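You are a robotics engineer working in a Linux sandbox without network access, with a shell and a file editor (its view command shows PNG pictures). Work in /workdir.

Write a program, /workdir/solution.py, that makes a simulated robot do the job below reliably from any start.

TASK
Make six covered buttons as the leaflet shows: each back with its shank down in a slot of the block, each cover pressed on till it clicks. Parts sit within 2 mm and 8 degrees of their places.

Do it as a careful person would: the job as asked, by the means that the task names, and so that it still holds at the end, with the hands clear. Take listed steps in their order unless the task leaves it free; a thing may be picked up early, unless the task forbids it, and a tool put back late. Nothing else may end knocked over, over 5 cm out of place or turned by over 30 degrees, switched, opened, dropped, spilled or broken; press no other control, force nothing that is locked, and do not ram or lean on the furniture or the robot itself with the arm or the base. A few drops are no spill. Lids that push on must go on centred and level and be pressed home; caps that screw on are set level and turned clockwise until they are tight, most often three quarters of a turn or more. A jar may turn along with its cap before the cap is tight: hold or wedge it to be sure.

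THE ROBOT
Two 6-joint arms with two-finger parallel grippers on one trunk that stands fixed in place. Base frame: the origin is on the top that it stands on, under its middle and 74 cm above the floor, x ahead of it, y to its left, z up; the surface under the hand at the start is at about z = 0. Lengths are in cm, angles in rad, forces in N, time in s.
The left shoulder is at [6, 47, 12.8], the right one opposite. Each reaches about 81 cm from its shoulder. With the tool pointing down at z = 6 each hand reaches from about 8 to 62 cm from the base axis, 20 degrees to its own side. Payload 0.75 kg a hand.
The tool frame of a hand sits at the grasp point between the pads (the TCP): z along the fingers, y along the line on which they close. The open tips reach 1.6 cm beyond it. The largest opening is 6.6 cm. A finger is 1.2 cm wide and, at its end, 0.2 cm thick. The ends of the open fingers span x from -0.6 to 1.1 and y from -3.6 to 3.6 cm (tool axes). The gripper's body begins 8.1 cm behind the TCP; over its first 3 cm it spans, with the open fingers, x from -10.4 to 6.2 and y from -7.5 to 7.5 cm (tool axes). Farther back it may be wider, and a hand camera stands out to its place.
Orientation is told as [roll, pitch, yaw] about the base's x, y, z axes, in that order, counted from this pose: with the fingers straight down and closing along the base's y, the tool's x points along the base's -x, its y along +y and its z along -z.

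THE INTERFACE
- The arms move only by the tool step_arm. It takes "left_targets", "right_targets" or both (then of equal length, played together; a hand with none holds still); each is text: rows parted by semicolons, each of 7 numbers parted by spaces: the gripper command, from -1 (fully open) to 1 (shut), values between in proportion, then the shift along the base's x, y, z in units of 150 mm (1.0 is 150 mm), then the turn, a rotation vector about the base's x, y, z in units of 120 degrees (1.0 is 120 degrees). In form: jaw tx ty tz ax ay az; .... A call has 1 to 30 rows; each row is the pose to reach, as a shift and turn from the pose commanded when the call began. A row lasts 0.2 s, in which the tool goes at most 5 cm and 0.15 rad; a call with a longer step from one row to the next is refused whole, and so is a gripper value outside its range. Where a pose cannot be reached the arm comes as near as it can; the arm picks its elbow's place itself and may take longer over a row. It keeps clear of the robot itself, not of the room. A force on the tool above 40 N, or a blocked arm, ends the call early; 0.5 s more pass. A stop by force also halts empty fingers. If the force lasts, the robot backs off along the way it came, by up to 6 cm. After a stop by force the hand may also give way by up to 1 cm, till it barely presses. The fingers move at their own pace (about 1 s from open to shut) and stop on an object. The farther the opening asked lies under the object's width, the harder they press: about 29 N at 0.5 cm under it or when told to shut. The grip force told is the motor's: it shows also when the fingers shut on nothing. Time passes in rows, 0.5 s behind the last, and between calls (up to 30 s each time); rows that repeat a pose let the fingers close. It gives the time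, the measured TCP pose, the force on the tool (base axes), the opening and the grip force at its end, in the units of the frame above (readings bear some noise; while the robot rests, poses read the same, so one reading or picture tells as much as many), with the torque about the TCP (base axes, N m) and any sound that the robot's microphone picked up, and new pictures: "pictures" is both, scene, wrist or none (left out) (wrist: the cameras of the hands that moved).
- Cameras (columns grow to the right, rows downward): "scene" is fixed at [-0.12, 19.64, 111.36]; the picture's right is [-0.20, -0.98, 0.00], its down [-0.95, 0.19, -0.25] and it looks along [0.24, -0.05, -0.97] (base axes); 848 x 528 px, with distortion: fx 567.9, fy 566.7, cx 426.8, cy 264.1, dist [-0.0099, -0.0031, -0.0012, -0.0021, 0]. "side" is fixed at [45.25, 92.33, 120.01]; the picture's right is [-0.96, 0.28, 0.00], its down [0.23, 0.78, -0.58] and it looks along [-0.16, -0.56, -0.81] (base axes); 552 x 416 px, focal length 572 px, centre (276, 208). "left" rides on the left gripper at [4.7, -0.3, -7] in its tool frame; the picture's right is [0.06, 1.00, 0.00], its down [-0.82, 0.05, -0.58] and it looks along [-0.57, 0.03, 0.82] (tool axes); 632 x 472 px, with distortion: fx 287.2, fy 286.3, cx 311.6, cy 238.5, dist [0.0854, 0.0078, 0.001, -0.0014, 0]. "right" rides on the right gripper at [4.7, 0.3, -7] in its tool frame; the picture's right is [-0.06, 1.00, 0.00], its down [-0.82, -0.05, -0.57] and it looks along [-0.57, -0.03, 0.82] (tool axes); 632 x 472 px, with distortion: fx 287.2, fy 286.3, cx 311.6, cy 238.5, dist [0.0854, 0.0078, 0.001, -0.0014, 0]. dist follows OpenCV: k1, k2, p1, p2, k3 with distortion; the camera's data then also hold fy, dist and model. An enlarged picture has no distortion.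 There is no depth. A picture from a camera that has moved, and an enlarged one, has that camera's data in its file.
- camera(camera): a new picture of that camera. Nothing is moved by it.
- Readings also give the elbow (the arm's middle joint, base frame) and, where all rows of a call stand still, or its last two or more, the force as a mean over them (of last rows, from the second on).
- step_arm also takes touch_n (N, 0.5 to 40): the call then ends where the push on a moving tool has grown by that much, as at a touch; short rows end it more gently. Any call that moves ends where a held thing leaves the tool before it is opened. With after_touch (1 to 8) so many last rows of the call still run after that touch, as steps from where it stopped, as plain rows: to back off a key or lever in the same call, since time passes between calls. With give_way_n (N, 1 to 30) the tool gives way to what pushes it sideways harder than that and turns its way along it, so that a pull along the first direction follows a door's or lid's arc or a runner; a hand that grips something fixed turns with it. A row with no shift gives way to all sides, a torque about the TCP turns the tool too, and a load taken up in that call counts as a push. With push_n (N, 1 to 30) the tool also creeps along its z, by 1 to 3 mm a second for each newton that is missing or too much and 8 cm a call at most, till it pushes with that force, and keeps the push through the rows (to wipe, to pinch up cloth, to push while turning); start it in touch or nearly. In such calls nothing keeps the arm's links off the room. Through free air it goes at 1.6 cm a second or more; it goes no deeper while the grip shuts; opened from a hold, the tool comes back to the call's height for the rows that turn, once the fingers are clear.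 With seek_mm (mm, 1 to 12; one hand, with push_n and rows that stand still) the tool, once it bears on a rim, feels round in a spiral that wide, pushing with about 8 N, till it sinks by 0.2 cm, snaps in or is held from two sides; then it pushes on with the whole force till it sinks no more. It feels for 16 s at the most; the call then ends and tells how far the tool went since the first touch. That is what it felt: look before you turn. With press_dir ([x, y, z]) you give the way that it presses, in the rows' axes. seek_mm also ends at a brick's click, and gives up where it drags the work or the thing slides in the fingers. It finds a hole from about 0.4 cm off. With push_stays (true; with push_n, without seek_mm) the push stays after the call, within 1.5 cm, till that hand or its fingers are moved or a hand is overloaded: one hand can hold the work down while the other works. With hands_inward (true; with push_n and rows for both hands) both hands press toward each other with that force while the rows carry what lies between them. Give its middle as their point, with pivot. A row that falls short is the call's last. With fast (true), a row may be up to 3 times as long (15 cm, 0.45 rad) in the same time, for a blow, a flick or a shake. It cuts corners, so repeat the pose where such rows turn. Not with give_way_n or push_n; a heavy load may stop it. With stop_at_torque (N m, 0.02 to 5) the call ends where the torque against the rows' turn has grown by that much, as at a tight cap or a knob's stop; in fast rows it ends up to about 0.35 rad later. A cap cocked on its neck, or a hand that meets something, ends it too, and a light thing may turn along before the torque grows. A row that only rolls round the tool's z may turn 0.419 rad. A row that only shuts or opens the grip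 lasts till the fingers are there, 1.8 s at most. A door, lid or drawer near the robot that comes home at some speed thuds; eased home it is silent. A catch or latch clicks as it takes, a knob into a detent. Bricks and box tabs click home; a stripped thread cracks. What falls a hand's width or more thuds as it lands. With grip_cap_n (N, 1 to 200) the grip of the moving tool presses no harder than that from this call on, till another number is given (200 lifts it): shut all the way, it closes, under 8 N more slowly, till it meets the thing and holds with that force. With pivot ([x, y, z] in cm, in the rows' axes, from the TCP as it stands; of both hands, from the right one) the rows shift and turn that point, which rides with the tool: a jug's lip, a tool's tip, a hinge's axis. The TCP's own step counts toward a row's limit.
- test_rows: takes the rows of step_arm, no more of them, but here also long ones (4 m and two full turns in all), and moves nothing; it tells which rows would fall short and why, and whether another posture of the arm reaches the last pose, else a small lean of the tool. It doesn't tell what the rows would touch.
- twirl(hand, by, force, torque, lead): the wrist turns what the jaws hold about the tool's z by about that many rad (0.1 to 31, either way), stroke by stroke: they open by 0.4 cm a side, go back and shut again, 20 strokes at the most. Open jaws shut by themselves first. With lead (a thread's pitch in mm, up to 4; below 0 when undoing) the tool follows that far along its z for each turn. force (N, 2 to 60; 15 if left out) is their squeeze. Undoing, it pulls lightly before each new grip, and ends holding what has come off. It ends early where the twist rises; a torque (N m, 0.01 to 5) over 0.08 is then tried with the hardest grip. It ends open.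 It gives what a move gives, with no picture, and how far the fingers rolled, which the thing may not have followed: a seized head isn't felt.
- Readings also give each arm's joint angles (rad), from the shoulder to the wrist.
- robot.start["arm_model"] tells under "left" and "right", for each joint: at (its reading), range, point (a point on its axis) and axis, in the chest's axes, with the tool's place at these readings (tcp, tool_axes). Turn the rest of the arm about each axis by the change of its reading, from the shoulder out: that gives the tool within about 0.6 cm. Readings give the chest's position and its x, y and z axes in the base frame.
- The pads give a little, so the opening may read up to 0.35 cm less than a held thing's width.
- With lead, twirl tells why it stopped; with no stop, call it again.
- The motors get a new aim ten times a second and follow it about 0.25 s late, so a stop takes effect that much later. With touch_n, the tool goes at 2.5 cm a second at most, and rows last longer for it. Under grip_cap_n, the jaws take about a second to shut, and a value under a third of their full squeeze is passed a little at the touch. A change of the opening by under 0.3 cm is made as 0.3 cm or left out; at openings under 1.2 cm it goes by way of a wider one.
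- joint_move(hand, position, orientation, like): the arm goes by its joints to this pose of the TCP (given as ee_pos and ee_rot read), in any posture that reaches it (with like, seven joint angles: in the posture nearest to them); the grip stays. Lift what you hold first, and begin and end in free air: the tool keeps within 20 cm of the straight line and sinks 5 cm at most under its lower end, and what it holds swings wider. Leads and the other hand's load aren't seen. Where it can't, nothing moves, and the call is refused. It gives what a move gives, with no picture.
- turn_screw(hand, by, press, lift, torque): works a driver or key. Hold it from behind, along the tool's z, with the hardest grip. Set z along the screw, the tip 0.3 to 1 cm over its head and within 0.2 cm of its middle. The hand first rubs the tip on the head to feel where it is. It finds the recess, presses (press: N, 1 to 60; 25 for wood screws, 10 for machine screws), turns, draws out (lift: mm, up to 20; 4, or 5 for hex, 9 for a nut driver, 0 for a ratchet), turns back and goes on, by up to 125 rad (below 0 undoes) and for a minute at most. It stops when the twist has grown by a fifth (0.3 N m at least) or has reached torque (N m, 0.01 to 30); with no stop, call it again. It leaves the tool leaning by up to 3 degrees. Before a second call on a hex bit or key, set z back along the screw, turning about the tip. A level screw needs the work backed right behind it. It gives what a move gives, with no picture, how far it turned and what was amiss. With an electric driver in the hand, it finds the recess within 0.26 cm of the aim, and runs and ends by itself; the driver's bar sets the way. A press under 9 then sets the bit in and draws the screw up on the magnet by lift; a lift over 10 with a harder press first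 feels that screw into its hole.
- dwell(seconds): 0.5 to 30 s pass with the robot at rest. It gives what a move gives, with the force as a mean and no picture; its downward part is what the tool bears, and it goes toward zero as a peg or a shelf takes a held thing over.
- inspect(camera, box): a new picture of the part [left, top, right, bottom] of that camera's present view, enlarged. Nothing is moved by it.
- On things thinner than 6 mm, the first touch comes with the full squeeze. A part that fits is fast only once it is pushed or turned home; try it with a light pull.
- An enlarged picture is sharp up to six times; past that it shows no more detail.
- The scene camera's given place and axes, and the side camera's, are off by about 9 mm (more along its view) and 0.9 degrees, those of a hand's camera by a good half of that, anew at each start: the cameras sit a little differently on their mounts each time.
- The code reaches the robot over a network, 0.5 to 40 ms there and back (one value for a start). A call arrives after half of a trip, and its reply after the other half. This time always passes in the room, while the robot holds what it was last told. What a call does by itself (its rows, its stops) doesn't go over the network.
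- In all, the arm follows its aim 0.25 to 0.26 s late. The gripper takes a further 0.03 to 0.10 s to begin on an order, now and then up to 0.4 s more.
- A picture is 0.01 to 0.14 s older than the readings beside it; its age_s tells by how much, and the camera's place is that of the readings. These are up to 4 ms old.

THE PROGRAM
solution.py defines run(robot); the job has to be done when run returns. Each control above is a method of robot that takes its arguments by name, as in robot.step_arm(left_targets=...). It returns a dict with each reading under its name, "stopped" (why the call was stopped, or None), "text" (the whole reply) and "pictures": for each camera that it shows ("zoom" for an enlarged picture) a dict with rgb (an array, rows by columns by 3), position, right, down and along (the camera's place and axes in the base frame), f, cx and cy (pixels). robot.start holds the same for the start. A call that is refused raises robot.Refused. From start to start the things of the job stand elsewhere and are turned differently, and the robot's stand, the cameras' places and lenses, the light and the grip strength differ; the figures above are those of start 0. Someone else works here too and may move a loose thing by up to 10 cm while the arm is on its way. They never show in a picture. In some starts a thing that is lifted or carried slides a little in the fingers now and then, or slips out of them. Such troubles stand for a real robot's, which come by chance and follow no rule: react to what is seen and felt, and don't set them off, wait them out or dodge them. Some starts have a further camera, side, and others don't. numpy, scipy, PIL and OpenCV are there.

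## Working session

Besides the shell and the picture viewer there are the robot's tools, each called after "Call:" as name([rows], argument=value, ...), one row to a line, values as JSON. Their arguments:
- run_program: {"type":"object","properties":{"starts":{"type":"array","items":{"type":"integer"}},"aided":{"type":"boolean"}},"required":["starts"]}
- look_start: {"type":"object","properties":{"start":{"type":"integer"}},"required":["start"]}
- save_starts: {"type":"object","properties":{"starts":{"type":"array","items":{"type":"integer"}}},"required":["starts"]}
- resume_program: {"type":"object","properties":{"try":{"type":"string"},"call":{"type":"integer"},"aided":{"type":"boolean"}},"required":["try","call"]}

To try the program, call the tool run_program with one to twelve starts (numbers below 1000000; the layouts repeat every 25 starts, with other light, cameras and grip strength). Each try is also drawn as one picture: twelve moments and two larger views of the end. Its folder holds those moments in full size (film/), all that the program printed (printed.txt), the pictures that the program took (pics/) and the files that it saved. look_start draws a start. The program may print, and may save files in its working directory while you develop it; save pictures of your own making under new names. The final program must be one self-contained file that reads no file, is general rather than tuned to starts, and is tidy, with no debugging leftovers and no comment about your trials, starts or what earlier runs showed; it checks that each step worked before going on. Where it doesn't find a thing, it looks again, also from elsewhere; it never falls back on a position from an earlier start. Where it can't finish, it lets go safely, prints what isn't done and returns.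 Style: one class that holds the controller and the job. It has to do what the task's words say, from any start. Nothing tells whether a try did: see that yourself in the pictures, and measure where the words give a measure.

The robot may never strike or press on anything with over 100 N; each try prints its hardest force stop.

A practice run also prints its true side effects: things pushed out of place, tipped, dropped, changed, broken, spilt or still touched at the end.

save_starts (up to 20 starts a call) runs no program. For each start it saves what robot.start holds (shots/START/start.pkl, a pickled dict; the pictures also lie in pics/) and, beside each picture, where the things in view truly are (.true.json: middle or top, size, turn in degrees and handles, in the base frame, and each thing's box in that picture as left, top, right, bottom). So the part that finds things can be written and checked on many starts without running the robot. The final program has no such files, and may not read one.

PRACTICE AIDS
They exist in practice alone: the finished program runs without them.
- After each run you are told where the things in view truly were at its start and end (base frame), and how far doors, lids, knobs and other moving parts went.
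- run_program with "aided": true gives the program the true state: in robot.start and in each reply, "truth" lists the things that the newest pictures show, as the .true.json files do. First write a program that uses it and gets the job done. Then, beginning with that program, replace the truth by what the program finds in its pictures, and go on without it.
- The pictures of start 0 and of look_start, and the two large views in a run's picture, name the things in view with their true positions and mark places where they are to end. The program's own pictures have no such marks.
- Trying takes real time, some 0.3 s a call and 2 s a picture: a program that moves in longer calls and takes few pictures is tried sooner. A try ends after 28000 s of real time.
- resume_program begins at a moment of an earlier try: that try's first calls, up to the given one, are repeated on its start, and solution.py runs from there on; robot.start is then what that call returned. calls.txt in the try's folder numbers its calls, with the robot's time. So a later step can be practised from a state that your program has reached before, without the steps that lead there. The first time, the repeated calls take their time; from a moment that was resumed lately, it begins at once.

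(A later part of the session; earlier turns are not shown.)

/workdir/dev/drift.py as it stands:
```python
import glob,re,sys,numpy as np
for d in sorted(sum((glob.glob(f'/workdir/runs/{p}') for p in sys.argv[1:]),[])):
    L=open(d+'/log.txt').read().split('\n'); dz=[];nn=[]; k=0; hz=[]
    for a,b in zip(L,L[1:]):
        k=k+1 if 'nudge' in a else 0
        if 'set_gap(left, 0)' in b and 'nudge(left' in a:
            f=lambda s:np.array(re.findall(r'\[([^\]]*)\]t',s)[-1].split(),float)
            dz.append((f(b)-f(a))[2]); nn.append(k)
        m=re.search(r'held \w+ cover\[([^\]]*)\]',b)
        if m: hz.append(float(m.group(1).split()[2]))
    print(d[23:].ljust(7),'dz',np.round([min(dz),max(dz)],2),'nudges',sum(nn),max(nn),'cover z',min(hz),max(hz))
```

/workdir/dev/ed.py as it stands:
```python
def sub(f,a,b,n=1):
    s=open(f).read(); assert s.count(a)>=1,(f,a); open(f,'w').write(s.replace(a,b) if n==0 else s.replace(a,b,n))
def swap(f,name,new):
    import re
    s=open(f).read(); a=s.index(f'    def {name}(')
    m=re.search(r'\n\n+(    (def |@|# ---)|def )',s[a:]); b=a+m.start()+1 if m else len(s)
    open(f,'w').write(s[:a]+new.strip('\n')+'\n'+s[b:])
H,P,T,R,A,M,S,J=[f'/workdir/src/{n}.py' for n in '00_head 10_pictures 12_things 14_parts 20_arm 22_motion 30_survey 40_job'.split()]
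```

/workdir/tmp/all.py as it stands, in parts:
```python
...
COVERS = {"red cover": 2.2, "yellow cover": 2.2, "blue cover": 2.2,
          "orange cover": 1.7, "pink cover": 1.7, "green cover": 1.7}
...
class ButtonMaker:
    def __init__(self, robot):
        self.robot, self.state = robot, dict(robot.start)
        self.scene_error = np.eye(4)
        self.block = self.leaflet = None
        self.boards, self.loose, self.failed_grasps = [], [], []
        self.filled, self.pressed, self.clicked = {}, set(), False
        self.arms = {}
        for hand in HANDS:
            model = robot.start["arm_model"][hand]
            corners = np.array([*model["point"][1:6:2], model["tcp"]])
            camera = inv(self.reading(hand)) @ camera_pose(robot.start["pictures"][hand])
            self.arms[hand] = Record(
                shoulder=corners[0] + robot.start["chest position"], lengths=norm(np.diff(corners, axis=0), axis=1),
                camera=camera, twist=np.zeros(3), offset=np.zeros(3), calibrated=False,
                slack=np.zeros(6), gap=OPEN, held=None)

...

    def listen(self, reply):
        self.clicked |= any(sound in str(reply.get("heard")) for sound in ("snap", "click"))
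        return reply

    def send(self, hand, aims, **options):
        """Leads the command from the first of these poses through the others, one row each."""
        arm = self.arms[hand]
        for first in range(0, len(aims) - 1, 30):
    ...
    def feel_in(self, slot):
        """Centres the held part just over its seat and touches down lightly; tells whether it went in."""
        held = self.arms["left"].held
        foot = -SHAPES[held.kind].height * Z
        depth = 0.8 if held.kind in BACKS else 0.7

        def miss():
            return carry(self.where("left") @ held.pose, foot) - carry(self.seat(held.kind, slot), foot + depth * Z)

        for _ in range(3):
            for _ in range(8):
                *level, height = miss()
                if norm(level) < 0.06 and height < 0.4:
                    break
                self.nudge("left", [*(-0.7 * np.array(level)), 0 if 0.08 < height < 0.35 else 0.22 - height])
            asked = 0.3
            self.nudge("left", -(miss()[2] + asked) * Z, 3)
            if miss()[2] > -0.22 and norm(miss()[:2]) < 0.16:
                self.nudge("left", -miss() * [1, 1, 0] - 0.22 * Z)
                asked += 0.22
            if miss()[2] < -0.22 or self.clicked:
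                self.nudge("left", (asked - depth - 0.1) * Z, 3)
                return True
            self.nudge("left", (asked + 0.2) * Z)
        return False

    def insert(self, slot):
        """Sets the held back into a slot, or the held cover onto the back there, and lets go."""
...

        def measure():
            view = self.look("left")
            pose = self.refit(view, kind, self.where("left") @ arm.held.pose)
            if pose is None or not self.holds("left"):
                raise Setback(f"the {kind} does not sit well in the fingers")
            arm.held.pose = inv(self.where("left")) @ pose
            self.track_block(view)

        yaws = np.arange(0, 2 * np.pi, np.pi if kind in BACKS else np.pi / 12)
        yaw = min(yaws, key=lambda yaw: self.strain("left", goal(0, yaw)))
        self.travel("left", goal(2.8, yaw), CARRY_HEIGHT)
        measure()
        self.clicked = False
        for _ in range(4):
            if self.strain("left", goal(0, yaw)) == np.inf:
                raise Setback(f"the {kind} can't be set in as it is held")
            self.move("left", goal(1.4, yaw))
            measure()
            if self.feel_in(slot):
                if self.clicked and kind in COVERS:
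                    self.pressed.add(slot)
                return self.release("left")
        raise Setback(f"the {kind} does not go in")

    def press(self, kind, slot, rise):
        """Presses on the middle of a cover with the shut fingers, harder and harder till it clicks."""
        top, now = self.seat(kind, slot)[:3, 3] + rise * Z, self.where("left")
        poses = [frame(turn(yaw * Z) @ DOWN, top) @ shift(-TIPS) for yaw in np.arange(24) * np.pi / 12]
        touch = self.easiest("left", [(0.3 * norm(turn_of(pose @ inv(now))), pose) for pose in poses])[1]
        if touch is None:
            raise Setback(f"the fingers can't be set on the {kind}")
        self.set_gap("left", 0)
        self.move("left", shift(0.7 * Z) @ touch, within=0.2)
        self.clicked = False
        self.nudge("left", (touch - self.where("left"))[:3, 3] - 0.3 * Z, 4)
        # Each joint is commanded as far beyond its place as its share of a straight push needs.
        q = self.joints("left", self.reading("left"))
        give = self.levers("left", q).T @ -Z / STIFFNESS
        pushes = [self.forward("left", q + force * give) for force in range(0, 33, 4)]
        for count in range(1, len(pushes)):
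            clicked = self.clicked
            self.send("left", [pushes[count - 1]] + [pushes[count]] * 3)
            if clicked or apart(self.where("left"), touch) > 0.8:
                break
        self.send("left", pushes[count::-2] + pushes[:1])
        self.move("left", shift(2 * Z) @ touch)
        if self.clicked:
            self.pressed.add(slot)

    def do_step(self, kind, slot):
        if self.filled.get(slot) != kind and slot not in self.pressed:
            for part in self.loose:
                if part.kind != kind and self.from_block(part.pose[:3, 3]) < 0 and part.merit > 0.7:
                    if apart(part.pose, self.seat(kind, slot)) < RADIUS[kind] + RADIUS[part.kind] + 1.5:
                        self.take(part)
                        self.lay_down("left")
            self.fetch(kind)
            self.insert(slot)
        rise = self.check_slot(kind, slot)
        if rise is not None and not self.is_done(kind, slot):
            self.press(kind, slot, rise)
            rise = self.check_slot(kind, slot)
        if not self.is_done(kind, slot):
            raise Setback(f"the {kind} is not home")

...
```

Call:
run_program(starts=[97609,119821,844312,888716,164202,175303,186408,197510,208611,219714,220815,231920])

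```text
start 97609: the program ran to its end; ended at 843 s after 479 calls; force stops 0; side effects: none; picture: runs/027_start97609/film.png
truly, at the start (base frame, cm): large button back middle [19.9, 50.3, 0.8], turned 34.0 degrees; large button back middle [37.7, 44.0, 1.6], turned 0.0 degrees; large button back middle [27.3, 54.3, 1.6], turned -136.0 degrees; small button back middle [37.7, 51.2, 1.6], turned 0.0 degrees; small button back middle [50.0, 54.7, 0.8], turned 74.0 degrees; small button back middle [30.2, 62.5, 0.8], turned -26.0 degrees; blue button cover middle [56.5, -16.1, 0.7], turned 62.0 degrees; yellow button cover middle [24.3, -24.5, 0.7], turned -76.0 degrees; red button cover middle [19.2, 0.8, 0.7], turned -64.0 degrees; green button cover middle [30.4, -14.4, 1.5], turned -95.0 degrees; pink button cover middle [39.0, -8.0, 1.5], turned -95.0 degrees; orange button cover middle [19.6, 9.2, 0.7], turned 2.0 degrees; orange neckerchief middle [36.4, -42.4, 2.0], its own corners [[34.7, -55.5, 0.1], [40.9, -42.5, 0.1], [42.8, -28.0, 0.1], [24.0, -40.4, 0.1]], 24% lying open; back board middle [33.7, 44.0, 0.8], turned -90.0 degrees; button block middle [33.7, 19.0, 1.0], turned -90.0 degrees; button leaflet middle [57.6, 18.3, 13.3], turned -87.0 degrees
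truly, at the end (base frame, cm): large button back middle [36.8, 19.0, 2.0], turned -90.0 degrees; large button back middle [36.8, 12.1, 2.0], turned 90.0 degrees; large button back middle [36.8, 25.7, 2.0], turned -90.0 degrees; small button back middle [30.2, 12.2, 2.0], turned -90.0 degrees; small button back middle [30.2, 19.0, 2.0], turned 90.0 degrees; small button back middle [30.2, 25.8, 2.0], turned -90.0 degrees; blue button cover middle [36.8, 25.7, 2.8], turned 122.0 degrees; yellow button cover middle [36.8, 19.0, 2.8], turned -106.0 degrees; red button cover middle [36.8, 12.1, 2.8], turned -34.0 degrees; green button cover middle [30.2, 25.8, 2.8], turned -6.0 degrees; pink button cover middle [30.2, 19.0, 2.8], turned -9.0 degrees; orange button cover middle [30.2, 12.2, 2.8], turned 18.0 degrees; back board middle [33.7, 44.0, 0.8], turned -90.0 degrees; orange neckerchief middle [36.4, -42.4, 2.0], its own corners [[34.7, -55.5, 0.1], [40.9, -42.5, 0.1], [42.8, -28.0, 0.1], [24.0, -40.4, 0.1]], 24% lying open; button block middle [33.7, 19.0, 1.0], turned -90.0 degrees; yellow t-shirt middle [32.5, 83.0, 2.2], its own corners (two of the hem, then the upper outer ends) [[37.5, 85.3, 0.3], [32.1, 82.4, 0.2], [29.3, 89.2, 0.1], [36.9, 71.5, 0.1]], the middle of its top edge [28.0, 79.5, 0.2], 22% lying open
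All six buttons are made.
1059 s real, 98 pictures

start 119821: the program ran to its end; ended at 845 s after 475 calls; force stops 0; side effects: none; picture: runs/027_start119821/film.png
truly, at the start (base frame, cm): large button back middle [11.2, 32.8, 0.8], turned -97.0 degrees; large button back middle [37.7, 39.0, 1.6], turned 0.0 degrees; large button back middle [20.6, 22.1, 0.8], turned -56.0 degrees; small button back middle [37.7, 46.2, 1.6], turned 0.0 degrees; small button back middle [18.4, 7.0, 0.8], turned -59.0 degrees; small button back middle [22.8, 36.7, 0.8], turned 48.0 degrees; blue button cover middle [52.5, -30.9, 0.7], turned -93.0 degrees; yellow button cover middle [35.4, -3.0, 1.5], turned -18.0 degrees; red button cover middle [40.6, -17.2, 1.5], turned -31.0 degrees; green button cover middle [29.7, -18.2, 1.5], turned -90.0 degrees; pink button cover middle [37.7, -11.0, 1.5], turned -90.0 degrees; orange button cover middle [13.0, -7.6, 0.7], turned -148.0 degrees; cover board middle [33.7, -11.0, 0.4], turned -90.0 degrees; button block middle [33.7, 14.0, 1.0], turned -90.0 degrees; button leaflet middle [56.9, 11.4, 13.3], turned -80.0 degrees; back board middle [33.7, 39.0, 0.8], turned -90.0 degrees
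truly, at the end (base frame, cm): large button back middle [36.8, 20.9, 2.0], turned -90.0 degrees; large button back middle [36.8, 14.0, 2.0], turned 90.0 degrees; large button back middle [36.8, 7.2, 2.0], turned 90.0 degrees; small button back middle [30.2, 20.8, 2.0], turned 90.0 degrees; small button back middle [30.2, 7.2, 2.0], turned 90.0 degrees; small button back middle [30.2, 14.1, 2.0], turned 90.0 degrees; blue button cover middle [36.8, 20.9, 2.8], turned -4.0 degrees; yellow button cover middle [36.8, 14.0, 2.8], turned -4.0 degrees; red button cover middle [36.8, 7.2, 2.8], turned 14.0 degrees; green button cover middle [30.2, 20.8, 2.8], turned -30.0 degrees; pink button cover middle [30.2, 14.1, 2.8], turned -75.0 degrees; orange button cover middle [30.2, 7.2, 2.8], turned -117.0 degrees; orange neckerchief middle [36.4, -47.3, 2.0], its own corners [[34.8, -60.5, 0.1], [40.9, -47.4, 0.1], [42.8, -33.0, 0.1], [24.0, -45.4, 0.1]], 24% lying open; back board middle [33.6, 39.0, 0.8], turned -90.0 degrees; yellow t-shirt middle [32.5, 78.0, 2.2], its own corners (two of the hem, then the upper outer ends) [[37.5, 80.4, 0.3], [32.1, 77.4, 0.2], [29.2, 84.2, 0.1], [36.9, 66.5, 0.1]], the middle of its top edge [28.0, 74.5, 0.2], 22% lying open; button block middle [33.7, 14.0, 1.0], turned -90.0 degrees
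All six buttons are made.
1073 s real, 96 pictures

start 844312: the program ran to its end; ended at 853 s after 484 calls; force stops 0; side effects: none; picture: runs/027_start844312/film.png
truly, at the start (base frame, cm): large button back middle [22.1, 49.5, 1.6], turned -79.0 degrees; large button back middle [32.7, 39.0, 1.6], turned 0.0 degrees; large button back middle [15.0, 9.6, 0.8], turned 7.0 degrees; small button back middle [32.7, 46.2, 1.6], turned 0.0 degrees; small button back middle [17.4, 32.6, 0.8], turned -118.0 degrees; small button back middle [39.8, 54.0, 0.8], turned 84.0 degrees; blue button cover middle [11.6, -20.6, 0.7], turned -24.0 degrees; yellow button cover middle [15.2, -6.4, 0.7], turned 37.0 degrees; red button cover middle [31.9, -21.9, 1.5], turned 49.0 degrees; green button cover middle [24.7, -18.2, 1.5], turned -90.0 degrees; pink button cover middle [32.7, -11.0, 1.5], turned -90.0 degrees; orange button cover middle [48.5, -12.3, 0.7], turned -116.0 degrees; orange neckerchief middle [31.4, -47.4, 2.0], its own corners [[29.7, -60.5, 0.1], [35.9, -47.5, 0.1], [37.8, -33.0, 0.1], [19.0, -45.4, 0.1]], 24% lying open; back board middle [28.7, 39.0, 0.8], turned -90.0 degrees; button block middle [28.7, 14.0, 1.0], turned -90.0 degrees; button leaflet middle [50.7, 14.7, 13.3], turned -94.0 degrees
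truly, at the end (base frame, cm): large button back middle [31.8, 20.8, 2.0], turned -90.0 degrees; large button back middle [31.8, 14.0, 2.0], turned 90.0 degrees; large button back middle [31.8, 7.2, 2.0], turned 90.0 degrees; small button back middle [25.2, 14.0, 2.0], turned -90.0 degrees; small button back middle [25.2, 20.8, 2.0], turned 90.0 degrees; blue button cover middle [31.8, 20.8, 2.8], turned 6.0 degrees; yellow button cover middle [31.8, 14.0, 2.8], turned 67.0 degrees; red button cover middle [31.8, 7.2, 2.8], turned -12.0 degrees; green button cover middle [25.2, 20.8, 2.8], turned -30.0 degrees; pink button cover middle [25.2, 14.0, 2.8], turned -91.0 degrees; orange button cover middle [25.2, 7.2, 2.8], turned 19.0 degrees; orange neckerchief middle [31.4, -47.4, 2.0], its own corners [[29.7, -60.5, 0.1], [35.9, -47.5, 0.1], [37.8, -33.0, 0.1], [19.0, -45.4, 0.1]], 24% lying open; back board middle [28.7, 39.0, 0.8], turned -90.0 degrees; yellow t-shirt middle [27.5, 78.0, 2.2], its own corners (two of the hem, then the upper outer ends) [[32.5, 80.3, 0.3], [27.1, 77.4, 0.2], [24.3, 84.2, 0.1], [31.9, 66.5, 0.1]], the middle of its top edge [23.0, 74.5, 0.2], 22% lying open; button block middle [28.7, 14.0, 1.0], turned -90.0 degrees; button leaflet middle [50.7, 14.7, 13.3], turned -94.0 degrees
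All six buttons are made.
1076 s real, 96 pictures

start 888716: the program ran to its end; ended at 968 s after 541 calls; force stops 0; side effects: none; picture: runs/027_start888716/film.png
truly, at the start (base frame, cm): large button back middle [50.7, 48.5, 0.8], turned 112.0 degrees; large button back middle [32.7, 34.0, 1.6], turned 0.0 degrees; large button back middle [28.6, 57.4, 0.8], turned 42.0 degrees; small button back middle [32.7, 41.2, 1.6], turned 0.0 degrees; small button back middle [20.8, 36.6, 1.6], turned 125.0 degrees; small button back middle [48.3, 42.3, 0.8], turned 63.0 degrees; blue button cover middle [16.3, -26.3, 0.7], turned -10.0 degrees; yellow button cover middle [11.0, 0.5, 0.7], turned -13.0 degrees; red button cover middle [14.6, -7.1, 0.7], turned -137.0 degrees; green button cover middle [24.7, -23.2, 1.5], turned -90.0 degrees; pink button cover middle [32.7, -16.0, 1.5], turned -90.0 degrees; orange button cover middle [52.6, -21.5, 0.7], turned -8.0 degrees; cover board middle [28.7, -16.0, 0.4], turned -90.0 degrees; button block middle [28.7, 9.0, 1.0], turned -90.0 degrees; button leaflet middle [51.9, 9.3, 13.3], turned -94.0 degrees; back board middle [28.7, 34.0, 0.8], turned -90.0 degrees
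truly, at the end (base frame, cm): large button back middle [31.8, 9.1, 2.0], turned 90.0 degrees; large button back middle [31.8, 2.3, 2.0], turned 91.0 degrees; large button back middle [31.8, 15.8, 2.0], turned 90.0 degrees; small button back middle [25.2, 9.0, 2.0], turned 90.0 degrees; small button back middle [25.2, 2.2, 2.0], turned 90.0 degrees; small button back middle [25.2, 15.8, 2.0], turned 90.0 degrees; blue button cover middle [31.8, 15.8, 2.8], turned 64.0 degrees; yellow button cover middle [31.8, 9.1, 2.8], turned -11.0 degrees; red button cover middle [31.8, 2.3, 2.8], turned -122.0 degrees; green button cover middle [25.2, 15.8, 2.8], turned -45.0 degrees; pink button cover middle [25.2, 9.0, 2.8], turned -47.0 degrees; orange button cover middle [25.2, 2.2, 2.8], turned 144.0 degrees; orange neckerchief middle [31.4, -52.3, 2.0], its own corners [[29.8, -65.5, 0.1], [35.9, -52.4, 0.1], [37.8, -38.0, 0.1], [19.0, -50.4, 0.1]], 24% lying open; back board middle [28.7, 34.0, 0.8], turned -90.0 degrees; yellow t-shirt middle [27.5, 73.0, 2.2], its own corners (two of the hem, then the upper outer ends) [[32.5, 75.4, 0.3], [27.1, 72.4, 0.2], [24.2, 79.2, 0.1], [31.9, 61.5, 0.1]], the middle of its top edge [23.0, 69.5, 0.2], 22% lying open; cover board middle [28.7, -16.0, 0.4], turned -90.0 degrees
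Setback: the yellow cover is not where it was seen.
All six buttons are made.
1233 s real, 106 pictures

start 164202: the program ran to its end; ended at 925 s after 524 calls; force stops 0; side effects: none; picture: runs/027_start164202/film.png
truly, at the start (base frame, cm): large button back middle [13.5, 4.4, 0.8], turned -90.0 degrees; large button back middle [32.7, 34.0, 1.6], turned 0.0 degrees; large button back middle [45.0, 46.4, 0.8], turned 114.0 degrees; small button back middle [32.7, 41.2, 1.6], turned 0.0 degrees; small button back middle [17.9, 13.9, 0.8], turned 166.0 degrees; small button back middle [21.3, 34.0, 1.6], turned 6.0 degrees; blue button cover middle [38.6, -17.0, 1.1], turned 26.0 degrees; yellow button cover middle [28.9, -7.9, 1.5], turned -153.0 degrees; red button cover middle [8.9, -2.0, 0.7], turned 90.0 degrees; green button cover middle [24.7, -23.2, 1.5], turned -90.0 degrees; pink button cover middle [32.7, -16.0, 1.5], turned -90.0 degrees; orange button cover middle [14.6, -17.0, 0.7], turned -68.0 degrees; button leaflet middle [50.4, 9.6, 13.3], turned -95.0 degrees; button block middle [28.7, 9.0, 1.0], turned -90.0 degrees; back board middle [28.7, 34.0, 0.8], turned -90.0 degrees; cover board middle [28.7, -16.0, 0.4], turned -90.0 degrees
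truly, at the end (base frame, cm): large button back middle [31.8, 2.2, 2.0], turned -89.0 degrees; large button back middle [31.8, 8.9, 2.0], turned 90.0 degrees; large button back middle [31.8, 15.8, 2.0], turned 90.0 degrees; small button back middle [25.2, 15.8, 2.0], turned 90.0 degrees; small button back middle [25.2, 2.2, 2.0], turned -90.0 degrees; small button back middle [25.2, 9.0, 2.0], turned -90.0 degrees; blue button cover middle [31.8, 15.8, 2.8], turned -64.0 degrees; yellow button cover middle [31.8, 8.9, 2.8], turned -152.0 degrees; red button cover middle [31.8, 2.2, 2.8], turned 61.0 degrees; green button cover middle [25.2, 15.8, 2.8], turned -44.0 degrees; pink button cover middle [25.2, 9.0, 2.8], turned -44.0 degrees; orange button cover middle [25.2, 2.2, 2.8], turned -38.0 degrees; orange neckerchief middle [31.4, -52.4, 2.0], its own corners [[29.7, -65.5, 0.1], [35.9, -52.5, 0.1], [37.8, -38.0, 0.1], [19.0, -50.4, 0.1]], 24% lying open; back board middle [28.7, 34.0, 0.8], turned -90.0 degrees; yellow t-shirt middle [27.5, 73.0, 2.2], its own corners (two of the hem, then the upper outer ends) [[32.5, 75.3, 0.3], [27.1, 72.4, 0.2], [24.3, 79.2, 0.1], [31.9, 61.5, 0.1]], the middle of its top edge [23.0, 69.5, 0.2], 22% lying open; cover board middle [28.7, -16.0, 0.4], turned -90.0 degrees
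Setback: the large back is not where it was seen.
All six buttons are made.
1170 s real, 106 pictures

start 175303: the program ran to its end; ended at 1322 s after 684 calls; force stops 6, the hardest at 43 N; side effects: none; picture: runs/027_start175303/film.png
truly, at the start (base frame, cm): large button back middle [56.6, 41.7, 0.8], turned 140.0 degrees; large button back middle [37.7, 39.0, 1.6], turned 0.0 degrees; large button back middle [16.0, 7.2, 0.8], turned -46.0 degrees; small button back middle [37.7, 46.2, 1.6], turned 0.0 degrees; small button back middle [32.8, 30.0, 1.5], turned 62.0 degrees; small button back middle [46.9, 61.3, 0.8], turned -85.0 degrees; blue button cover middle [58.7, -13.9, 0.7], turned -154.0 degrees; yellow button cover middle [20.2, 17.4, 0.7], turned 131.0 degrees; red button cover middle [17.9, -24.8, 0.7], turned 63.0 degrees; green button cover middle [29.8, -19.6, 1.5], turned -88.0 degrees; pink button cover middle [37.6, -12.2, 1.5], turned -88.0 degrees; orange button cover middle [40.1, -3.3, 1.5], turned -50.0 degrees; cover board middle [33.6, -12.3, 0.4], turned -88.0 degrees; button block middle [33.7, 14.0, 1.0], turned -90.0 degrees; button leaflet middle [57.5, 12.7, 13.3], turned -84.0 degrees; back board middle [33.7, 39.0, 0.8], turned -90.0 degrees
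truly, at the end (base frame, cm): large button back middle [36.8, 20.8, 2.0], turned 90.0 degrees; large button back middle [36.8, 14.0, 2.0], turned 90.0 degrees; large button back middle [36.8, 7.2, 2.0], turned 90.0 degrees; small button back middle [30.2, 14.0, 2.0], turned 90.0 degrees; small button back middle [30.2, 7.2, 2.0], turned 89.0 degrees; small button back middle [30.2, 20.9, 2.0], turned -90.0 degrees; blue button cover middle [36.8, 20.8, 2.8], turned 58.0 degrees; yellow button cover middle [36.8, 14.0, 2.8], turned 148.0 degrees; red button cover middle [36.8, 7.2, 2.8], turned 123.0 degrees; green button cover middle [30.2, 20.9, 2.8], turned -30.0 degrees; pink button cover middle [30.2, 14.0, 2.8], turned -43.0 degrees; orange button cover middle [30.2, 7.2, 2.8], turned -49.0 degrees; orange neckerchief middle [36.4, -47.3, 2.0], its own corners [[34.8, -60.5, 0.1], [40.9, -47.4, 0.1], [42.8, -33.0, 0.1], [24.0, -45.4, 0.1]], 24% lying open; back board middle [33.7, 39.0, 0.8], turned -90.0 degrees; yellow t-shirt middle [32.5, 78.0, 2.2], its own corners (two of the hem, then the upper outer ends) [[37.5, 80.4, 0.3], [32.1, 77.4, 0.2], [29.2, 84.2, 0.1], [36.9, 66.5, 0.1]], the middle of its top edge [28.0, 74.5, 0.2], 22% lying open; button block middle [33.7, 14.0, 1.0], turned -90.0 degrees
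Setback: the blue cover is not home.
Setback: the left arm was stopped: stopped in row 3 (left hand): the force on the tool passed its limit at 41 N (the readings are from after the stop); the commanded pose is now the measured one.
Setback: the left arm was stopped: stopped in row 3 (left hand): the force on the tool passed its limit at 43 N (the readings are from after the stop); the commanded pose is now the measured one.
Setback: the left arm was stopped: stopped in row 3 (left hand): the force on the tool passed its limit at 43 N (the readings are from after the stop); the commanded pose is now the measured one.
Setback: the left arm was stopped: stopped in row 3 (left hand): the force on the tool passed its limit at 42 N (the readings are from after the stop); the commanded pose is now the measured one.
Setback: the blue cover is not home.
Setback: the left arm was stopped: stopped in row 3 (left hand): the force on the tool passed its limit at 40 N (the readings are from after the stop); the commanded pose is now the measured one.
Setback: the left arm was stopped: stopped in row 3 (left hand): the force on the tool passed its limit at 40 N (the readings are from after the stop); the commanded pose is now the measured one.
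Not done: blue cover (slot 1)
1662 s real, 168 pictures

start 186408: the program ran to its end; ended at 933 s after 503 calls; force stops 0; side effects: none; picture: runs/027_start186408/film.png
truly, at the start (base frame, cm): large button back middle [17.9, 21.5, 0.8], turned 152.0 degrees; large button back middle [37.3, 41.1, 1.6], turned -6.0 degrees; large button back middle [25.6, 33.6, 1.6], turned 27.0 degrees; small button back middle [38.0, 48.3, 1.6], turned -6.0 degrees; small button back middle [52.0, 43.2, 0.8], turned 14.0 degrees; small button back middle [39.2, 32.2, 1.5], turned 101.0 degrees; blue button cover middle [47.0, -13.2, 0.7], turned -6.0 degrees; yellow button cover middle [21.4, -7.1, 0.7], turned -24.0 degrees; red button cover middle [20.6, 10.6, 0.7], turned 4.0 degrees; green button cover middle [29.7, -18.2, 1.5], turned -90.0 degrees; pink button cover middle [37.7, -11.0, 1.5], turned -90.0 degrees; orange button cover middle [49.7, -22.2, 0.7], turned 45.0 degrees; cover board middle [33.7, -11.0, 0.4], turned -90.0 degrees; button block middle [33.7, 14.0, 1.0], turned -90.0 degrees; button leaflet middle [54.5, 14.5, 13.3], turned -90.0 degrees; back board middle [33.3, 41.5, 0.8], turned -96.0 degrees
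truly, at the end (base frame, cm): large button back middle [36.8, 7.2, 2.0], turned -90.0 degrees; large button back middle [36.8, 20.8, 2.0], turned 90.0 degrees; large button back middle [36.8, 14.0, 2.0], turned -90.0 degrees; small button back middle [30.2, 14.0, 2.0], turned -90.0 degrees; small button back middle [30.2, 20.8, 2.0], turned -90.0 degrees; small button back middle [30.2, 7.2, 2.0], turned -90.0 degrees; blue button cover middle [36.8, 20.8, 2.8], turned 145.0 degrees; yellow button cover middle [36.8, 14.0, 2.8], turned -39.0 degrees; red button cover middle [36.8, 7.2, 2.8], turned 20.0 degrees; green button cover middle [30.2, 20.8, 2.8], turned -16.0 degrees; pink button cover middle [30.2, 14.0, 2.8], turned -46.0 degrees; orange button cover middle [30.2, 7.2, 2.8], turned 89.0 degrees; orange neckerchief middle [36.4, -47.4, 2.0], its own corners [[34.7, -60.5, 0.1], [40.9, -47.5, 0.1], [42.8, -33.0, 0.1], [24.0, -45.4, 0.1]], 24% lying open; back board middle [33.3, 41.5, 0.8], turned -96.0 degrees; yellow t-shirt middle [32.5, 78.0, 2.2], its own corners (two of the hem, then the upper outer ends) [[37.5, 80.3, 0.3], [32.1, 77.4, 0.2], [29.3, 84.2, 0.1], [36.9, 66.5, 0.1]], the middle of its top edge [28.0, 74.5, 0.2], 22% lying open; button block middle [33.7, 14.0, 1.0], turned -90.0 degrees
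Setback: the blue cover is not where it was seen.
All six buttons are made.
1185 s real, 107 pictures

start 197510: the program ran to its end; ended at 869 s after 497 calls; force stops 0; side effects: none; picture: runs/027_start197510/film.png
truly, at the start (base frame, cm): large button back middle [57.2, 45.4, 0.8], turned 78.0 degrees; large button back middle [37.7, 39.0, 1.6], turned 0.0 degrees; large button back middle [25.7, 32.3, 1.4], turned -87.0 degrees; small button back middle [37.7, 46.2, 1.6], turned 0.0 degrees; small button back middle [23.4, 54.1, 0.8], turned 11.0 degrees; small button back middle [23.0, 24.3, 0.8], turned -129.0 degrees; blue button cover middle [49.2, -13.3, 0.7], turned -130.0 degrees; yellow button cover middle [20.7, 3.5, 0.7], turned 9.0 degrees; red button cover middle [21.2, -20.5, 0.7], turned 169.0 degrees; green button cover middle [29.7, -18.2, 1.5], turned -90.0 degrees; pink button cover middle [37.7, -11.0, 1.5], turned -90.0 degrees; orange button cover middle [11.3, -5.2, 0.7], turned -47.0 degrees; cover board middle [33.7, -11.0, 0.4], turned -90.0 degrees; button block middle [33.7, 14.0, 1.0], turned -90.0 degrees; back board middle [33.7, 39.0, 0.8], turned -90.0 degrees; button leaflet middle [57.7, 15.0, 13.3], turned -95.0 degrees
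truly, at the end (base frame, cm): large button back middle [36.8, 20.8, 2.0], turned -90.0 degrees; large button back middle [36.8, 13.9, 2.0], turned 90.0 degrees; large button back middle [36.8, 7.2, 2.0], turned -90.0 degrees; small button back middle [30.2, 14.0, 2.0], turned -90.0 degrees; small button back middle [30.2, 20.8, 2.0], turned -90.0 degrees; small button back middle [30.2, 7.2, 2.0], turned -90.0 degrees; blue button cover middle [36.8, 20.8, 2.8], turned 19.0 degrees; yellow button cover middle [36.8, 13.9, 2.8], turned 39.0 degrees; red button cover middle [36.8, 7.2, 2.8], turned -132.0 degrees; green button cover middle [30.2, 20.8, 2.8], turned -31.0 degrees; pink button cover middle [30.2, 14.0, 2.8], turned -47.0 degrees; orange button cover middle [30.2, 7.2, 2.8], turned -48.0 degrees; orange neckerchief middle [36.4, -47.4, 2.0], its own corners [[34.7, -60.5, 0.1], [40.9, -47.5, 0.1], [42.8, -33.0, 0.1], [24.0, -45.4, 0.1]], 24% lying open; back board middle [33.7, 39.0, 0.8], turned -90.0 degrees; yellow t-shirt middle [32.5, 78.0, 2.2], its own corners (two of the hem, then the upper outer ends) [[37.5, 80.3, 0.3], [32.1, 77.4, 0.2], [29.3, 84.2, 0.1], [36.9, 66.5, 0.1]], the middle of its top edge [28.0, 74.5, 0.2], 22% lying open; button block middle [33.7, 14.0, 1.0], turned -90.0 degrees
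All six buttons are made.
1048 s real, 96 pictures

start 208611: the program ran to its end; ended at 974 s after 522 calls; force stops 0; side effects: none; picture: runs/027_start208611/film.png
truly, at the start (base frame, cm): large button back middle [49.3, 53.0, 0.8], turned -54.0 degrees; large button back middle [37.7, 39.0, 1.6], turned 0.0 degrees; large button back middle [26.9, 29.5, 1.6], turned -33.0 degrees; small button back middle [37.7, 46.2, 1.6], turned 0.0 degrees; small button back middle [19.8, 6.1, 0.8], turned 90.0 degrees; small button back middle [56.3, 49.4, 0.8], turned 148.0 degrees; blue button cover middle [53.9, -25.4, 0.7], turned -114.0 degrees; yellow button cover middle [15.5, -5.7, 0.7], turned -143.0 degrees; red button cover middle [20.0, -17.5, 0.7], turned 14.0 degrees; green button cover middle [29.7, -18.2, 1.5], turned -90.0 degrees; pink button cover middle [37.7, -11.0, 1.5], turned -90.0 degrees; orange button cover middle [59.0, -18.4, 0.7], turned -87.0 degrees; cover board middle [33.7, -11.0, 0.4], turned -90.0 degrees; button block middle [33.7, 14.0, 1.0], turned -90.0 degrees; back board middle [33.7, 39.0, 0.8], turned -90.0 degrees; button leaflet middle [57.3, 11.8, 13.3], turned -78.0 degrees
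truly, at the end (base frame, cm): large button back middle [36.8, 20.9, 2.0], turned -90.0 degrees; large button back middle [36.8, 14.0, 2.0], turned 90.0 degrees; large button back middle [36.8, 7.3, 2.0], turned 90.0 degrees; small button back middle [30.2, 14.0, 2.0], turned 91.0 degrees; small button back middle [30.2, 7.2, 2.0], turned 90.0 degrees; small button back middle [30.2, 20.8, 2.0], turned 90.0 degrees; blue button cover middle [36.8, 20.9, 2.8], turned -54.0 degrees; yellow button cover middle [36.8, 14.0, 2.8], turned -118.0 degrees; red button cover middle [36.8, 7.3, 2.8], turned 43.0 degrees; green button cover middle [30.2, 20.8, 2.8], turned -32.0 degrees; pink button cover middle [30.2, 14.0, 2.8], turned -45.0 degrees; orange button cover middle [30.2, 7.2, 2.8], turned 108.0 degrees; orange neckerchief middle [36.4, -47.3, 2.0], its own corners [[34.8, -60.5, 0.1], [40.9, -47.4, 0.1], [42.8, -33.0, 0.1], [24.0, -45.4, 0.1]], 24% lying open; back board middle [33.8, 39.0, 0.8], turned -90.0 degrees; yellow t-shirt middle [32.5, 78.0, 2.2], its own corners (two of the hem, then the upper outer ends) [[37.5, 80.4, 0.3], [32.1, 77.4, 0.2], [29.2, 84.2, 0.1], [36.9, 66.5, 0.1]], the middle of its top edge [28.0, 74.5, 0.2], 22% lying open; button block middle [33.7, 14.0, 1.0], turned -90.0 degrees
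Setback: the yellow cover is not where it was seen.
All six buttons are made.
1252 s real, 108 pictures

start 219714: the program ran to its end; ended at 793 s after 453 calls; force stops 0; side effects: none; picture: runs/027_start219714/film.png
truly, at the start (base frame, cm): large button back middle [19.4, 31.7, 0.8], turned -170.0 degrees; large button back middle [37.7, 39.0, 1.6], turned 0.0 degrees; large button back middle [32.8, 28.8, 1.6], turned -65.0 degrees; small button back middle [37.7, 46.2, 1.6], turned 0.0 degrees; small button back middle [38.3, 56.3, 0.8], turned 141.0 degrees; small button back middle [26.4, 48.8, 1.6], turned -124.0 degrees; blue button cover middle [12.2, 2.2, 0.7], turned -88.0 degrees; yellow button cover middle [27.5, -1.1, 1.4], turned 93.0 degrees; red button cover middle [50.9, -18.5, 0.7], turned 65.0 degrees; green button cover middle [28.8, -18.0, 1.5], turned -97.0 degrees; pink button cover middle [37.7, -11.9, 1.5], turned -97.0 degrees; orange button cover middle [19.4, 7.1, 0.7], turned 126.0 degrees; orange neckerchief middle [36.4, -47.4, 2.0], its own corners [[34.7, -60.5, 0.1], [40.9, -47.5, 0.1], [42.8, -33.0, 0.1], [24.0, -45.4, 0.1]], 24% lying open; back board middle [33.7, 39.0, 0.8], turned -90.0 degrees; button block middle [33.7, 14.0, 1.0], turned -90.0 degrees; cover board middle [33.7, -11.4, 0.4], turned -97.0 degrees
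truly, at the end (base frame, cm): large button back middle [36.8, 14.0, 2.0], turned -90.0 degrees; large button back middle [36.8, 20.8, 2.0], turned 90.0 degrees; large button back middle [36.8, 7.1, 2.0], turned -90.0 degrees; small button back middle [30.2, 7.2, 2.0], turned 90.0 degrees; small button back middle [30.2, 20.8, 2.0], turned 90.0 degrees; small button back middle [30.2, 13.9, 2.0], turned -90.0 degrees; blue button cover middle [36.8, 20.8, 2.8], turned -104.0 degrees; yellow button cover middle [36.8, 14.0, 2.8], turned 81.0 degrees; red button cover middle [36.8, 7.1, 2.8], turned -145.0 degrees; green button cover middle [30.2, 20.8, 2.8], turned -36.0 degrees; pink button cover middle [30.2, 13.9, 2.8], turned -37.0 degrees; orange button cover middle [30.2, 7.2, 2.8], turned 140.0 degrees; orange neckerchief middle [36.4, -47.4, 2.0], its own corners [[34.7, -60.5, 0.1], [40.9, -47.5, 0.1], [42.8, -33.0, 0.1], [24.0, -45.4, 0.1]], 24% lying open; back board middle [34.0, 38.4, 0.8], turned -89.0 degrees; yellow t-shirt middle [32.5, 78.0, 2.2], its own corners (two of the hem, then the upper outer ends) [[37.5, 80.3, 0.3], [32.1, 77.4, 0.2], [29.3, 84.2, 0.1], [36.9, 66.5, 0.1]], the middle of its top edge [28.0, 74.5, 0.2], 22% lying open; button block middle [33.7, 14.0, 1.0], turned -90.0 degrees
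All six buttons are made.
1071 s real, 94 pictures

start 220815: the program ran to its end; ended at 991 s after 544 calls; force stops 0; side effects: none; picture: runs/027_start220815/film.png
truly, at the start (base frame, cm): large button back middle [47.1, 37.5, 0.8], turned -170.0 degrees; large button back middle [37.7, 34.0, 1.6], turned 0.0 degrees; large button back middle [14.7, 19.0, 0.8], turned -132.0 degrees; small button back middle [37.7, 41.2, 1.6], turned 0.0 degrees; small button back middle [58.0, 42.6, 0.8], turned 170.0 degrees; small button back middle [40.1, 58.8, 0.8], turned 144.0 degrees; blue button cover middle [54.3, -19.7, 0.7], turned -154.0 degrees; yellow button cover middle [18.4, 3.0, 0.7], turned -176.0 degrees; red button cover middle [29.7, -16.0, 1.5], turned -90.0 degrees; green button cover middle [29.7, -23.2, 1.5], turned -90.0 degrees; pink button cover middle [37.7, -16.0, 1.5], turned -90.0 degrees; orange button cover middle [47.3, -20.3, 0.7], turned -176.0 degrees; button block middle [33.7, 9.0, 1.0], turned -90.0 degrees; cover board middle [33.7, -16.0, 0.4], turned -90.0 degrees; button leaflet middle [56.9, 11.0, 13.3], turned -95.0 degrees; back board middle [33.7, 34.0, 0.8], turned -90.0 degrees
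truly, at the end (base frame, cm): large button back middle [36.8, 15.9, 2.0], turned -90.0 degrees; large button back middle [36.8, 9.1, 2.0], turned 90.0 degrees; large button back middle [36.8, 2.3, 2.0], turned -90.0 degrees; small button back middle [30.2, 2.2, 2.0], turned 90.0 degrees; small button back middle [30.2, 9.0, 2.0], turned 90.0 degrees; small button back middle [30.2, 15.8, 2.0], turned 90.0 degrees; blue button cover middle [36.8, 15.9, 2.8], turned -5.0 degrees; yellow button cover middle [36.8, 9.1, 2.8], turned -149.0 degrees; red button cover middle [36.8, 2.3, 2.8], turned -31.0 degrees; green button cover middle [30.2, 15.8, 2.8], turned -30.0 degrees; pink button cover middle [30.2, 9.0, 2.8], turned -45.0 degrees; orange button cover middle [30.2, 2.2, 2.8], turned 169.0 degrees; orange neckerchief middle [36.4, -52.3, 2.0], its own corners [[34.8, -65.5, 0.1], [40.9, -52.4, 0.1], [42.8, -38.0, 0.1], [24.0, -50.4, 0.1]], 24% lying open; back board middle [33.8, 34.0, 0.8], turned -90.0 degrees; yellow t-shirt middle [32.5, 73.0, 2.2], its own corners (two of the hem, then the upper outer ends) [[37.5, 75.4, 0.3], [32.1, 72.4, 0.2], [29.2, 79.2, 0.1], [36.9, 61.5, 0.1]], the middle of its top edge [28.0, 69.5, 0.2], 22% lying open; cover board middle [33.7, -16.0, 0.4], turned -90.0 degrees
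Setback: the yellow cover is not where it was seen.
All six buttons are made.
1229 s real, 108 pictures

start 231920: the program ran to its end; ended at 936 s after 514 calls; force stops 0; side effects: none; picture: runs/027_start231920/film.png
truly, at the start (base frame, cm): large button back middle [30.9, 55.1, 1.6], turned -135.0 degrees; large button back middle [38.5, 44.6, 1.6], turned -2.0 degrees; large button back middle [18.9, 14.0, 0.8], turned -129.0 degrees; small button back middle [38.7, 51.8, 1.6], turned -2.0 degrees; small button back middle [16.6, 36.7, 0.8], turned 21.0 degrees; small button back middle [21.1, 49.8, 0.8], turned 160.0 degrees; blue button cover middle [22.8, -5.2, 0.7], turned 20.0 degrees; yellow button cover middle [25.3, -22.1, 0.7], turned -133.0 degrees; red button cover middle [55.3, -18.2, 0.7], turned -9.0 degrees; green button cover middle [31.2, -12.3, 1.5], turned -89.0 degrees; pink button cover middle [39.1, -5.0, 1.5], turned -89.0 degrees; orange button cover middle [33.1, 4.8, 1.5], turned 11.0 degrees; orange neckerchief middle [36.4, -42.4, 2.0], its own corners [[34.7, -55.5, 0.1], [40.9, -42.5, 0.1], [42.8, -28.0, 0.1], [24.0, -40.4, 0.1]], 24% lying open; back board middle [34.5, 44.7, 0.8], turned -92.0 degrees; button block middle [33.7, 19.0, 1.0], turned -90.0 degrees; button leaflet middle [56.8, 18.9, 13.3], turned -87.0 degrees
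truly, at the end (base frame, cm): large button back middle [36.8, 25.8, 2.0], turned -90.0 degrees; large button back middle [36.8, 19.0, 2.0], turned 90.0 degrees; large button back middle [36.8, 12.2, 2.0], turned -90.0 degrees; small button back middle [30.2, 25.8, 2.0], turned -90.0 degrees; small button back middle [30.2, 12.2, 2.0], turned 90.0 degrees; small button back middle [30.2, 19.0, 2.0], turned 90.0 degrees; blue button cover middle [36.8, 25.8, 2.8], turned 67.0 degrees; yellow button cover middle [36.8, 19.0, 2.8], turned -87.0 degrees; red button cover middle [36.8, 12.2, 2.8], turned 53.0 degrees; green button cover middle [30.2, 25.8, 2.8], turned -58.0 degrees; pink button cover middle [30.2, 19.0, 2.8], turned -29.0 degrees; orange button cover middle [30.2, 12.2, 2.8], turned 57.0 degrees; orange neckerchief middle [36.4, -42.4, 2.0], its own corners [[34.7, -55.5, 0.1], [40.9, -42.5, 0.1], [42.8, -28.0, 0.1], [24.0, -40.4, 0.1]], 24% lying open; back board middle [34.5, 44.7, 0.8], turned -92.0 degrees; button block middle [33.7, 19.0, 1.0], turned -90.0 degrees; yellow t-shirt middle [32.5, 83.0, 2.2], its own corners (two of the hem, then the upper outer ends) [[37.5, 85.3, 0.3], [32.1, 82.4, 0.2], [29.3, 89.2, 0.1], [36.9, 71.5, 0.1]], the middle of its top edge [28.0, 79.5, 0.2], 22% lying open
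Setback: the large back is gone from under the hand.
All six buttons are made.
1195 s real, 106 pictures
```

```bash
cd /workdir && awk '/do_step\(blue/{f=1} f' runs/027_start175303/log.txt | awk '/insert\(0\)/{f=1} f' | head -42 | cut -c1-230; grep -h "check_slot(.* cover.*->" runs/027_start175303/log.txt | cut -c1-80;  grep -h "heard" runs/02[567]*/log.txt | sed 's/^[0-9]* *//' | sed 's/[0-9.]\+/N/g' | sort | uniq -c | sort -rn | cut -c1-200
```

```text
320  insert(0) @676s
322   refit(pic62, blue cover, [36.69 20.86  7.12]t0y30) -> [36.71 20.81  7.09]t1y30 
322   track_block(pic62) ->  [33.79 14.11  2.  ]t0y0 [ 0.    0.   -0.02] [-0.2   0.05 -4.48] held blue cover[0.29 0.01 0.34]t0y-75m0.00
324   refit(pic63, blue cover, [36.71 20.84  4.86]t0y30) -> [36.71 20.84  4.86]t0y30 
324   track_block(pic63) ->  [33.8  14.11  2.  ]t0y0 [0. 0. 0.] [-0.04 -0.26 -4.48] held blue cover[0.28 0.01 0.35]t0y-75m0.00
325    nudge(left, (0.10, 0.07, -0.45)) ->  [37.04 20.78  4.84]t0y-44
326    nudge(left, [-0.   -0.   -0.59], 3) ->  [36.97 20.79  4.13]t1y-44
327    nudge(left, [-0.  -0.  -0.5], 3) ->  [37.01 20.74  3.97]t1y-44
327   feel_in(0) -> True 
328     ! {'heard': 'snap'}
328   set_gap(left, 5.70) ->  5.74 [36.95 20.77  3.64]t1y-44 room 7.3
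329  check_slot(blue cover, 0) @693s
331   track_block(pic64) ->  [33.8  14.16  2.  ]t0y0 [0.   0.   0.03] [-0.15  0.22 -4.48] held None
331   refit(pic64, blue cover, [36.84 20.99  3.5 ]t0y0) -> [36.83 20.99  3.53]t0y0 
331  check_slot(blue cover, 0) -> 0.03 
331  press(blue cover, 0, 0.03) @695s
332   set_gap(left, 0) ->  0.0 [37.17 20.63  9.11]t1y-44 room 9.6
334   nudge(left, [ 0.08 -0.04 -0.99], 4) ->  [37.06 20.75  5.12]t0y-45
344  check_slot(blue cover, 0) @716s
346   track_block(pic65) ->  [33.79 14.14  2.  ]t0y0 [ 0.  0. -0.] [-0.11  0.23 -4.48] held None
346   refit(pic65, blue cover, [36.83 20.96  3.5 ]t0y0) -> [36.83 20.97  3.52]t0y0 
346  check_slot(blue cover, 0) -> 0.02 
346  do_step(blue cover, 0) SETBACK the blue cover is not home pic65 gaps 6.6 5.67
346 survey() @718s
349  find_block(pic66, (15, -10), (48, 38)) -> [33.88 14.06  2.48]t1y0 
356 survey() ->  (orange cover[40.31 -3.17  2.2 ]t0y0m0.95, green cover[ 29.95 -19.56   2.2 ]t0y0m0.94, pink cover[ 37.76 -12.07   2.2 ]t0y0m0.90) leaflet [48.   11.78  0.  ]t0y6
      TRUTH 
356 do_step(blue cover, 0) @780s
356  check_slot(blue cover, 0) @780s
359   track_block(pic74) ->  [33.79 14.18  2.  ]t0y0 [0.   0.   0.03] [ 0.01  0.06 -4.48] held None
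359   refit(pic74, blue cover, [36.84 21.    3.5 ]t0y0) -> [36.83 21.01  3.53]t0y0 
359  check_slot(blue cover, 0) -> 0.03 
359  press(blue cover, 0, 0.03) @787s
360   set_gap(left, 0) ->  0.0 [36.74 21.34  9.17]t0y-40 room 10.0
362   nudge(left, [ 0.13 -0.02 -1.01], 4) ->  [36.99 20.77  5.12]t1y-45
369     ! {'stopped': 'stopped in row 3 (left hand): the force on the tool passed its limit at 41 N (the readings are from after the stop); the commanded pose is now the measured one', 'stopped in row 3 (left hand)': 'the force on
369   press(blue cover, 0, 0.03) SETBACK the left arm was stopped: stopped in row 3 (left hand): the force on the tool passed its limit at 41 N (the readings are from after the stop); the commanded pose is now the measured one pic
369 survey() @803s
372  find_block(pic75, (15, -10), (48, 38)) -> [33.87 14.07  2.42]t1y0 
379 survey() ->  (orange cover[40.32 -3.17  2.2 ]t0y-0m0.95, green cover[ 29.95 -19.55   2.2 ]t0y-0m0.94, pink cover[ 37.76 -12.07   2.2 ]t0y0m0.91) leaflet [48.   11.82  0.  ]t0y6
      TRUTH 
379 do_step(blue cover, 0) @871s
242  check_slot(red cover, 2) -> 0.12 
252  check_slot(red cover, 2) -> -0.04 
275  check_slot(yellow cover, 1) -> 0.11 
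284  check_slot(yellow cover, 1) -> -0.01 
331  check_slot(blue cover, 0) -> 0.03 
346  check_slot(blue cover, 0) -> 0.02 
359  check_slot(blue cover, 0) -> 0.03 
382  check_slot(blue cover, 0) -> 0.03 
405  check_slot(blue cover, 0) -> 0.04 
429  check_slot(blue cover, 0) -> 0.02 
452  check_slot(blue cover, 0) -> 0.04 
467  check_slot(blue cover, 0) -> -0.02 
480  check_slot(blue cover, 0) -> 0.01 
504  check_slot(blue cover, 0) -> 0.03 
555  check_slot(orange cover, 5) -> 0.12 
565  check_slot(orange cover, 5) -> 0.02 
611  check_slot(pink cover, 4) -> 0.13 
620  check_slot(pink cover, 4) -> -0.04 
664  check_slot(green cover, 3) -> 0.03 
674  check_slot(green cover, 3) -> -0.05 
    214 ! {'heard': 'snap'}
```

```bash
cd /workdir && cat > tmp/e1.py <<'EOF'
import sys; sys.path.insert(0,'dev')
from ed import *
sub(H,"self.filled, self.pressed, self.clicked = {}, set(), False","self.filled, self.clicked, self.covering = {}, set(), None")
swap(M,'listen','''
    def listen(self, reply):
        """Notes a click at the slot that is being covered."""
        if any(sound in str(reply.get("heard")) for sound in ("snap", "click")):
            self.clicked.add(self.covering)
        return reply
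''')
sub(J,"if miss()[2] < -0.22 or self.clicked:","if miss()[2] < -0.22 or slot in self.clicked:")
sub(J,"""        measure()
        self.clicked = False
""","""        measure()
""")
sub(J,"""                if self.clicked and kind in COVERS:
                    self.pressed.add(slot)
""","")
sub(J,"""        self.clicked = False
""","")
sub(J,"clicked = self.clicked","clicked = slot in self.clicked")
sub(J,"""        if self.clicked:
            self.pressed.add(slot)
""","")
sub(J,"self.pressed","self.clicked",0)
sub(J,"""    def do_step(self, kind, slot):
""","""    def do_step(self, kind, slot):
        self.covering = slot if kind in COVERS else None
""")
EOF
python tmp/e1.py; grep -n "clicked\|pressed\b" src/*.py; cat > dev/clicks.py <<'EOF'
import glob,collections
C=collections.Counter()
for f in glob.glob('/workdir/runs/01[568]*/log.txt')+glob.glob('/workdir/runs/02[3-9]*/log.txt'):
    L=open(f).read().split('\n')
    for a,b in zip(L,L[1:]):
        if 'snap' in b: C[int(b.split()[0])-int(a.split()[0]) if '], 4)' in a else -1]+=1
print(sorted(C.items()))
EOF
python dev/clicks.py; python dev/drift.py '027*'; cat tmp/dry100.txt
```

```text
src/00_head.py:1:"""Makes six covered buttons: backs into the slots of the block, then covers pressed onto them.
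src/00_head.py:154:        self.filled, self.clicked, self.covering = {}, set(), None
src/22_motion.py:22:            self.clicked.add(self.covering)
src/40_job.py:232:            if miss()[2] < -0.22 or slot in self.clicked:
src/40_job.py:282:            clicked = slot in self.clicked
src/40_job.py:284:            if clicked or apart(self.where("left"), touch) > 0.8:
src/40_job.py:291:        if self.filled.get(slot) != kind and slot not in self.clicked:
src/40_job.py:307:        return slot in self.filled if kind in BACKS else slot in self.clicked and self.filled.get(slot) == kind
[(-1, 34), (1, 244), (2, 173), (3, 12), (4, 2)]
119821  dz [-0.07  0.21] nudges 13 3 cover z 0.33 0.57
164202  dz [-0.05  0.42] nudges 19 5 cover z 0.32 0.45
175303  dz [-0.02  0.31] nudges 20 6 cover z 0.3 0.81
186408  dz [-0.17  0.3 ] nudges 14 4 cover z 0.33 0.57
197510  dz [-0.09  0.45] nudges 22 6 cover z 0.2 0.52
208611  dz [-0.03  0.33] nudges 24 6 cover z 0.28 0.74
219714  dz [-0.04  0.03] nudges 21 5 cover z 0.27 0.5
220815  dz [-0.09  0.13] nudges 24 6 cover z 0.37 0.57
231920  dz [-0.09  0.24] nudges 20 6 cover z 0.32 0.55
844312  dz [-0.04  0.05] nudges 16 4 cover z 0.25 0.49
888716  dz [-0.05  0.25] nudges 22 6 cover z 0.26 0.56
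97609   dz [-0.07  0.38] nudges 19 5 cover z 0.38 0.61
1920 failed 1 setbacks 4
True 811003 11 large back [64.5 40.6] 0.4 {'no clear way for the left hand'}
True 833211 4 small back [63.8 46. ] 0.4 {'no clear way for the left hand'}
True 910918 5 large back [18.2 40.9] 0.4 {"the  can't be set in as it is held"}
False 130922 10 small back [17.7 43.5] 0.0 {'neither hand reaches the '}
```

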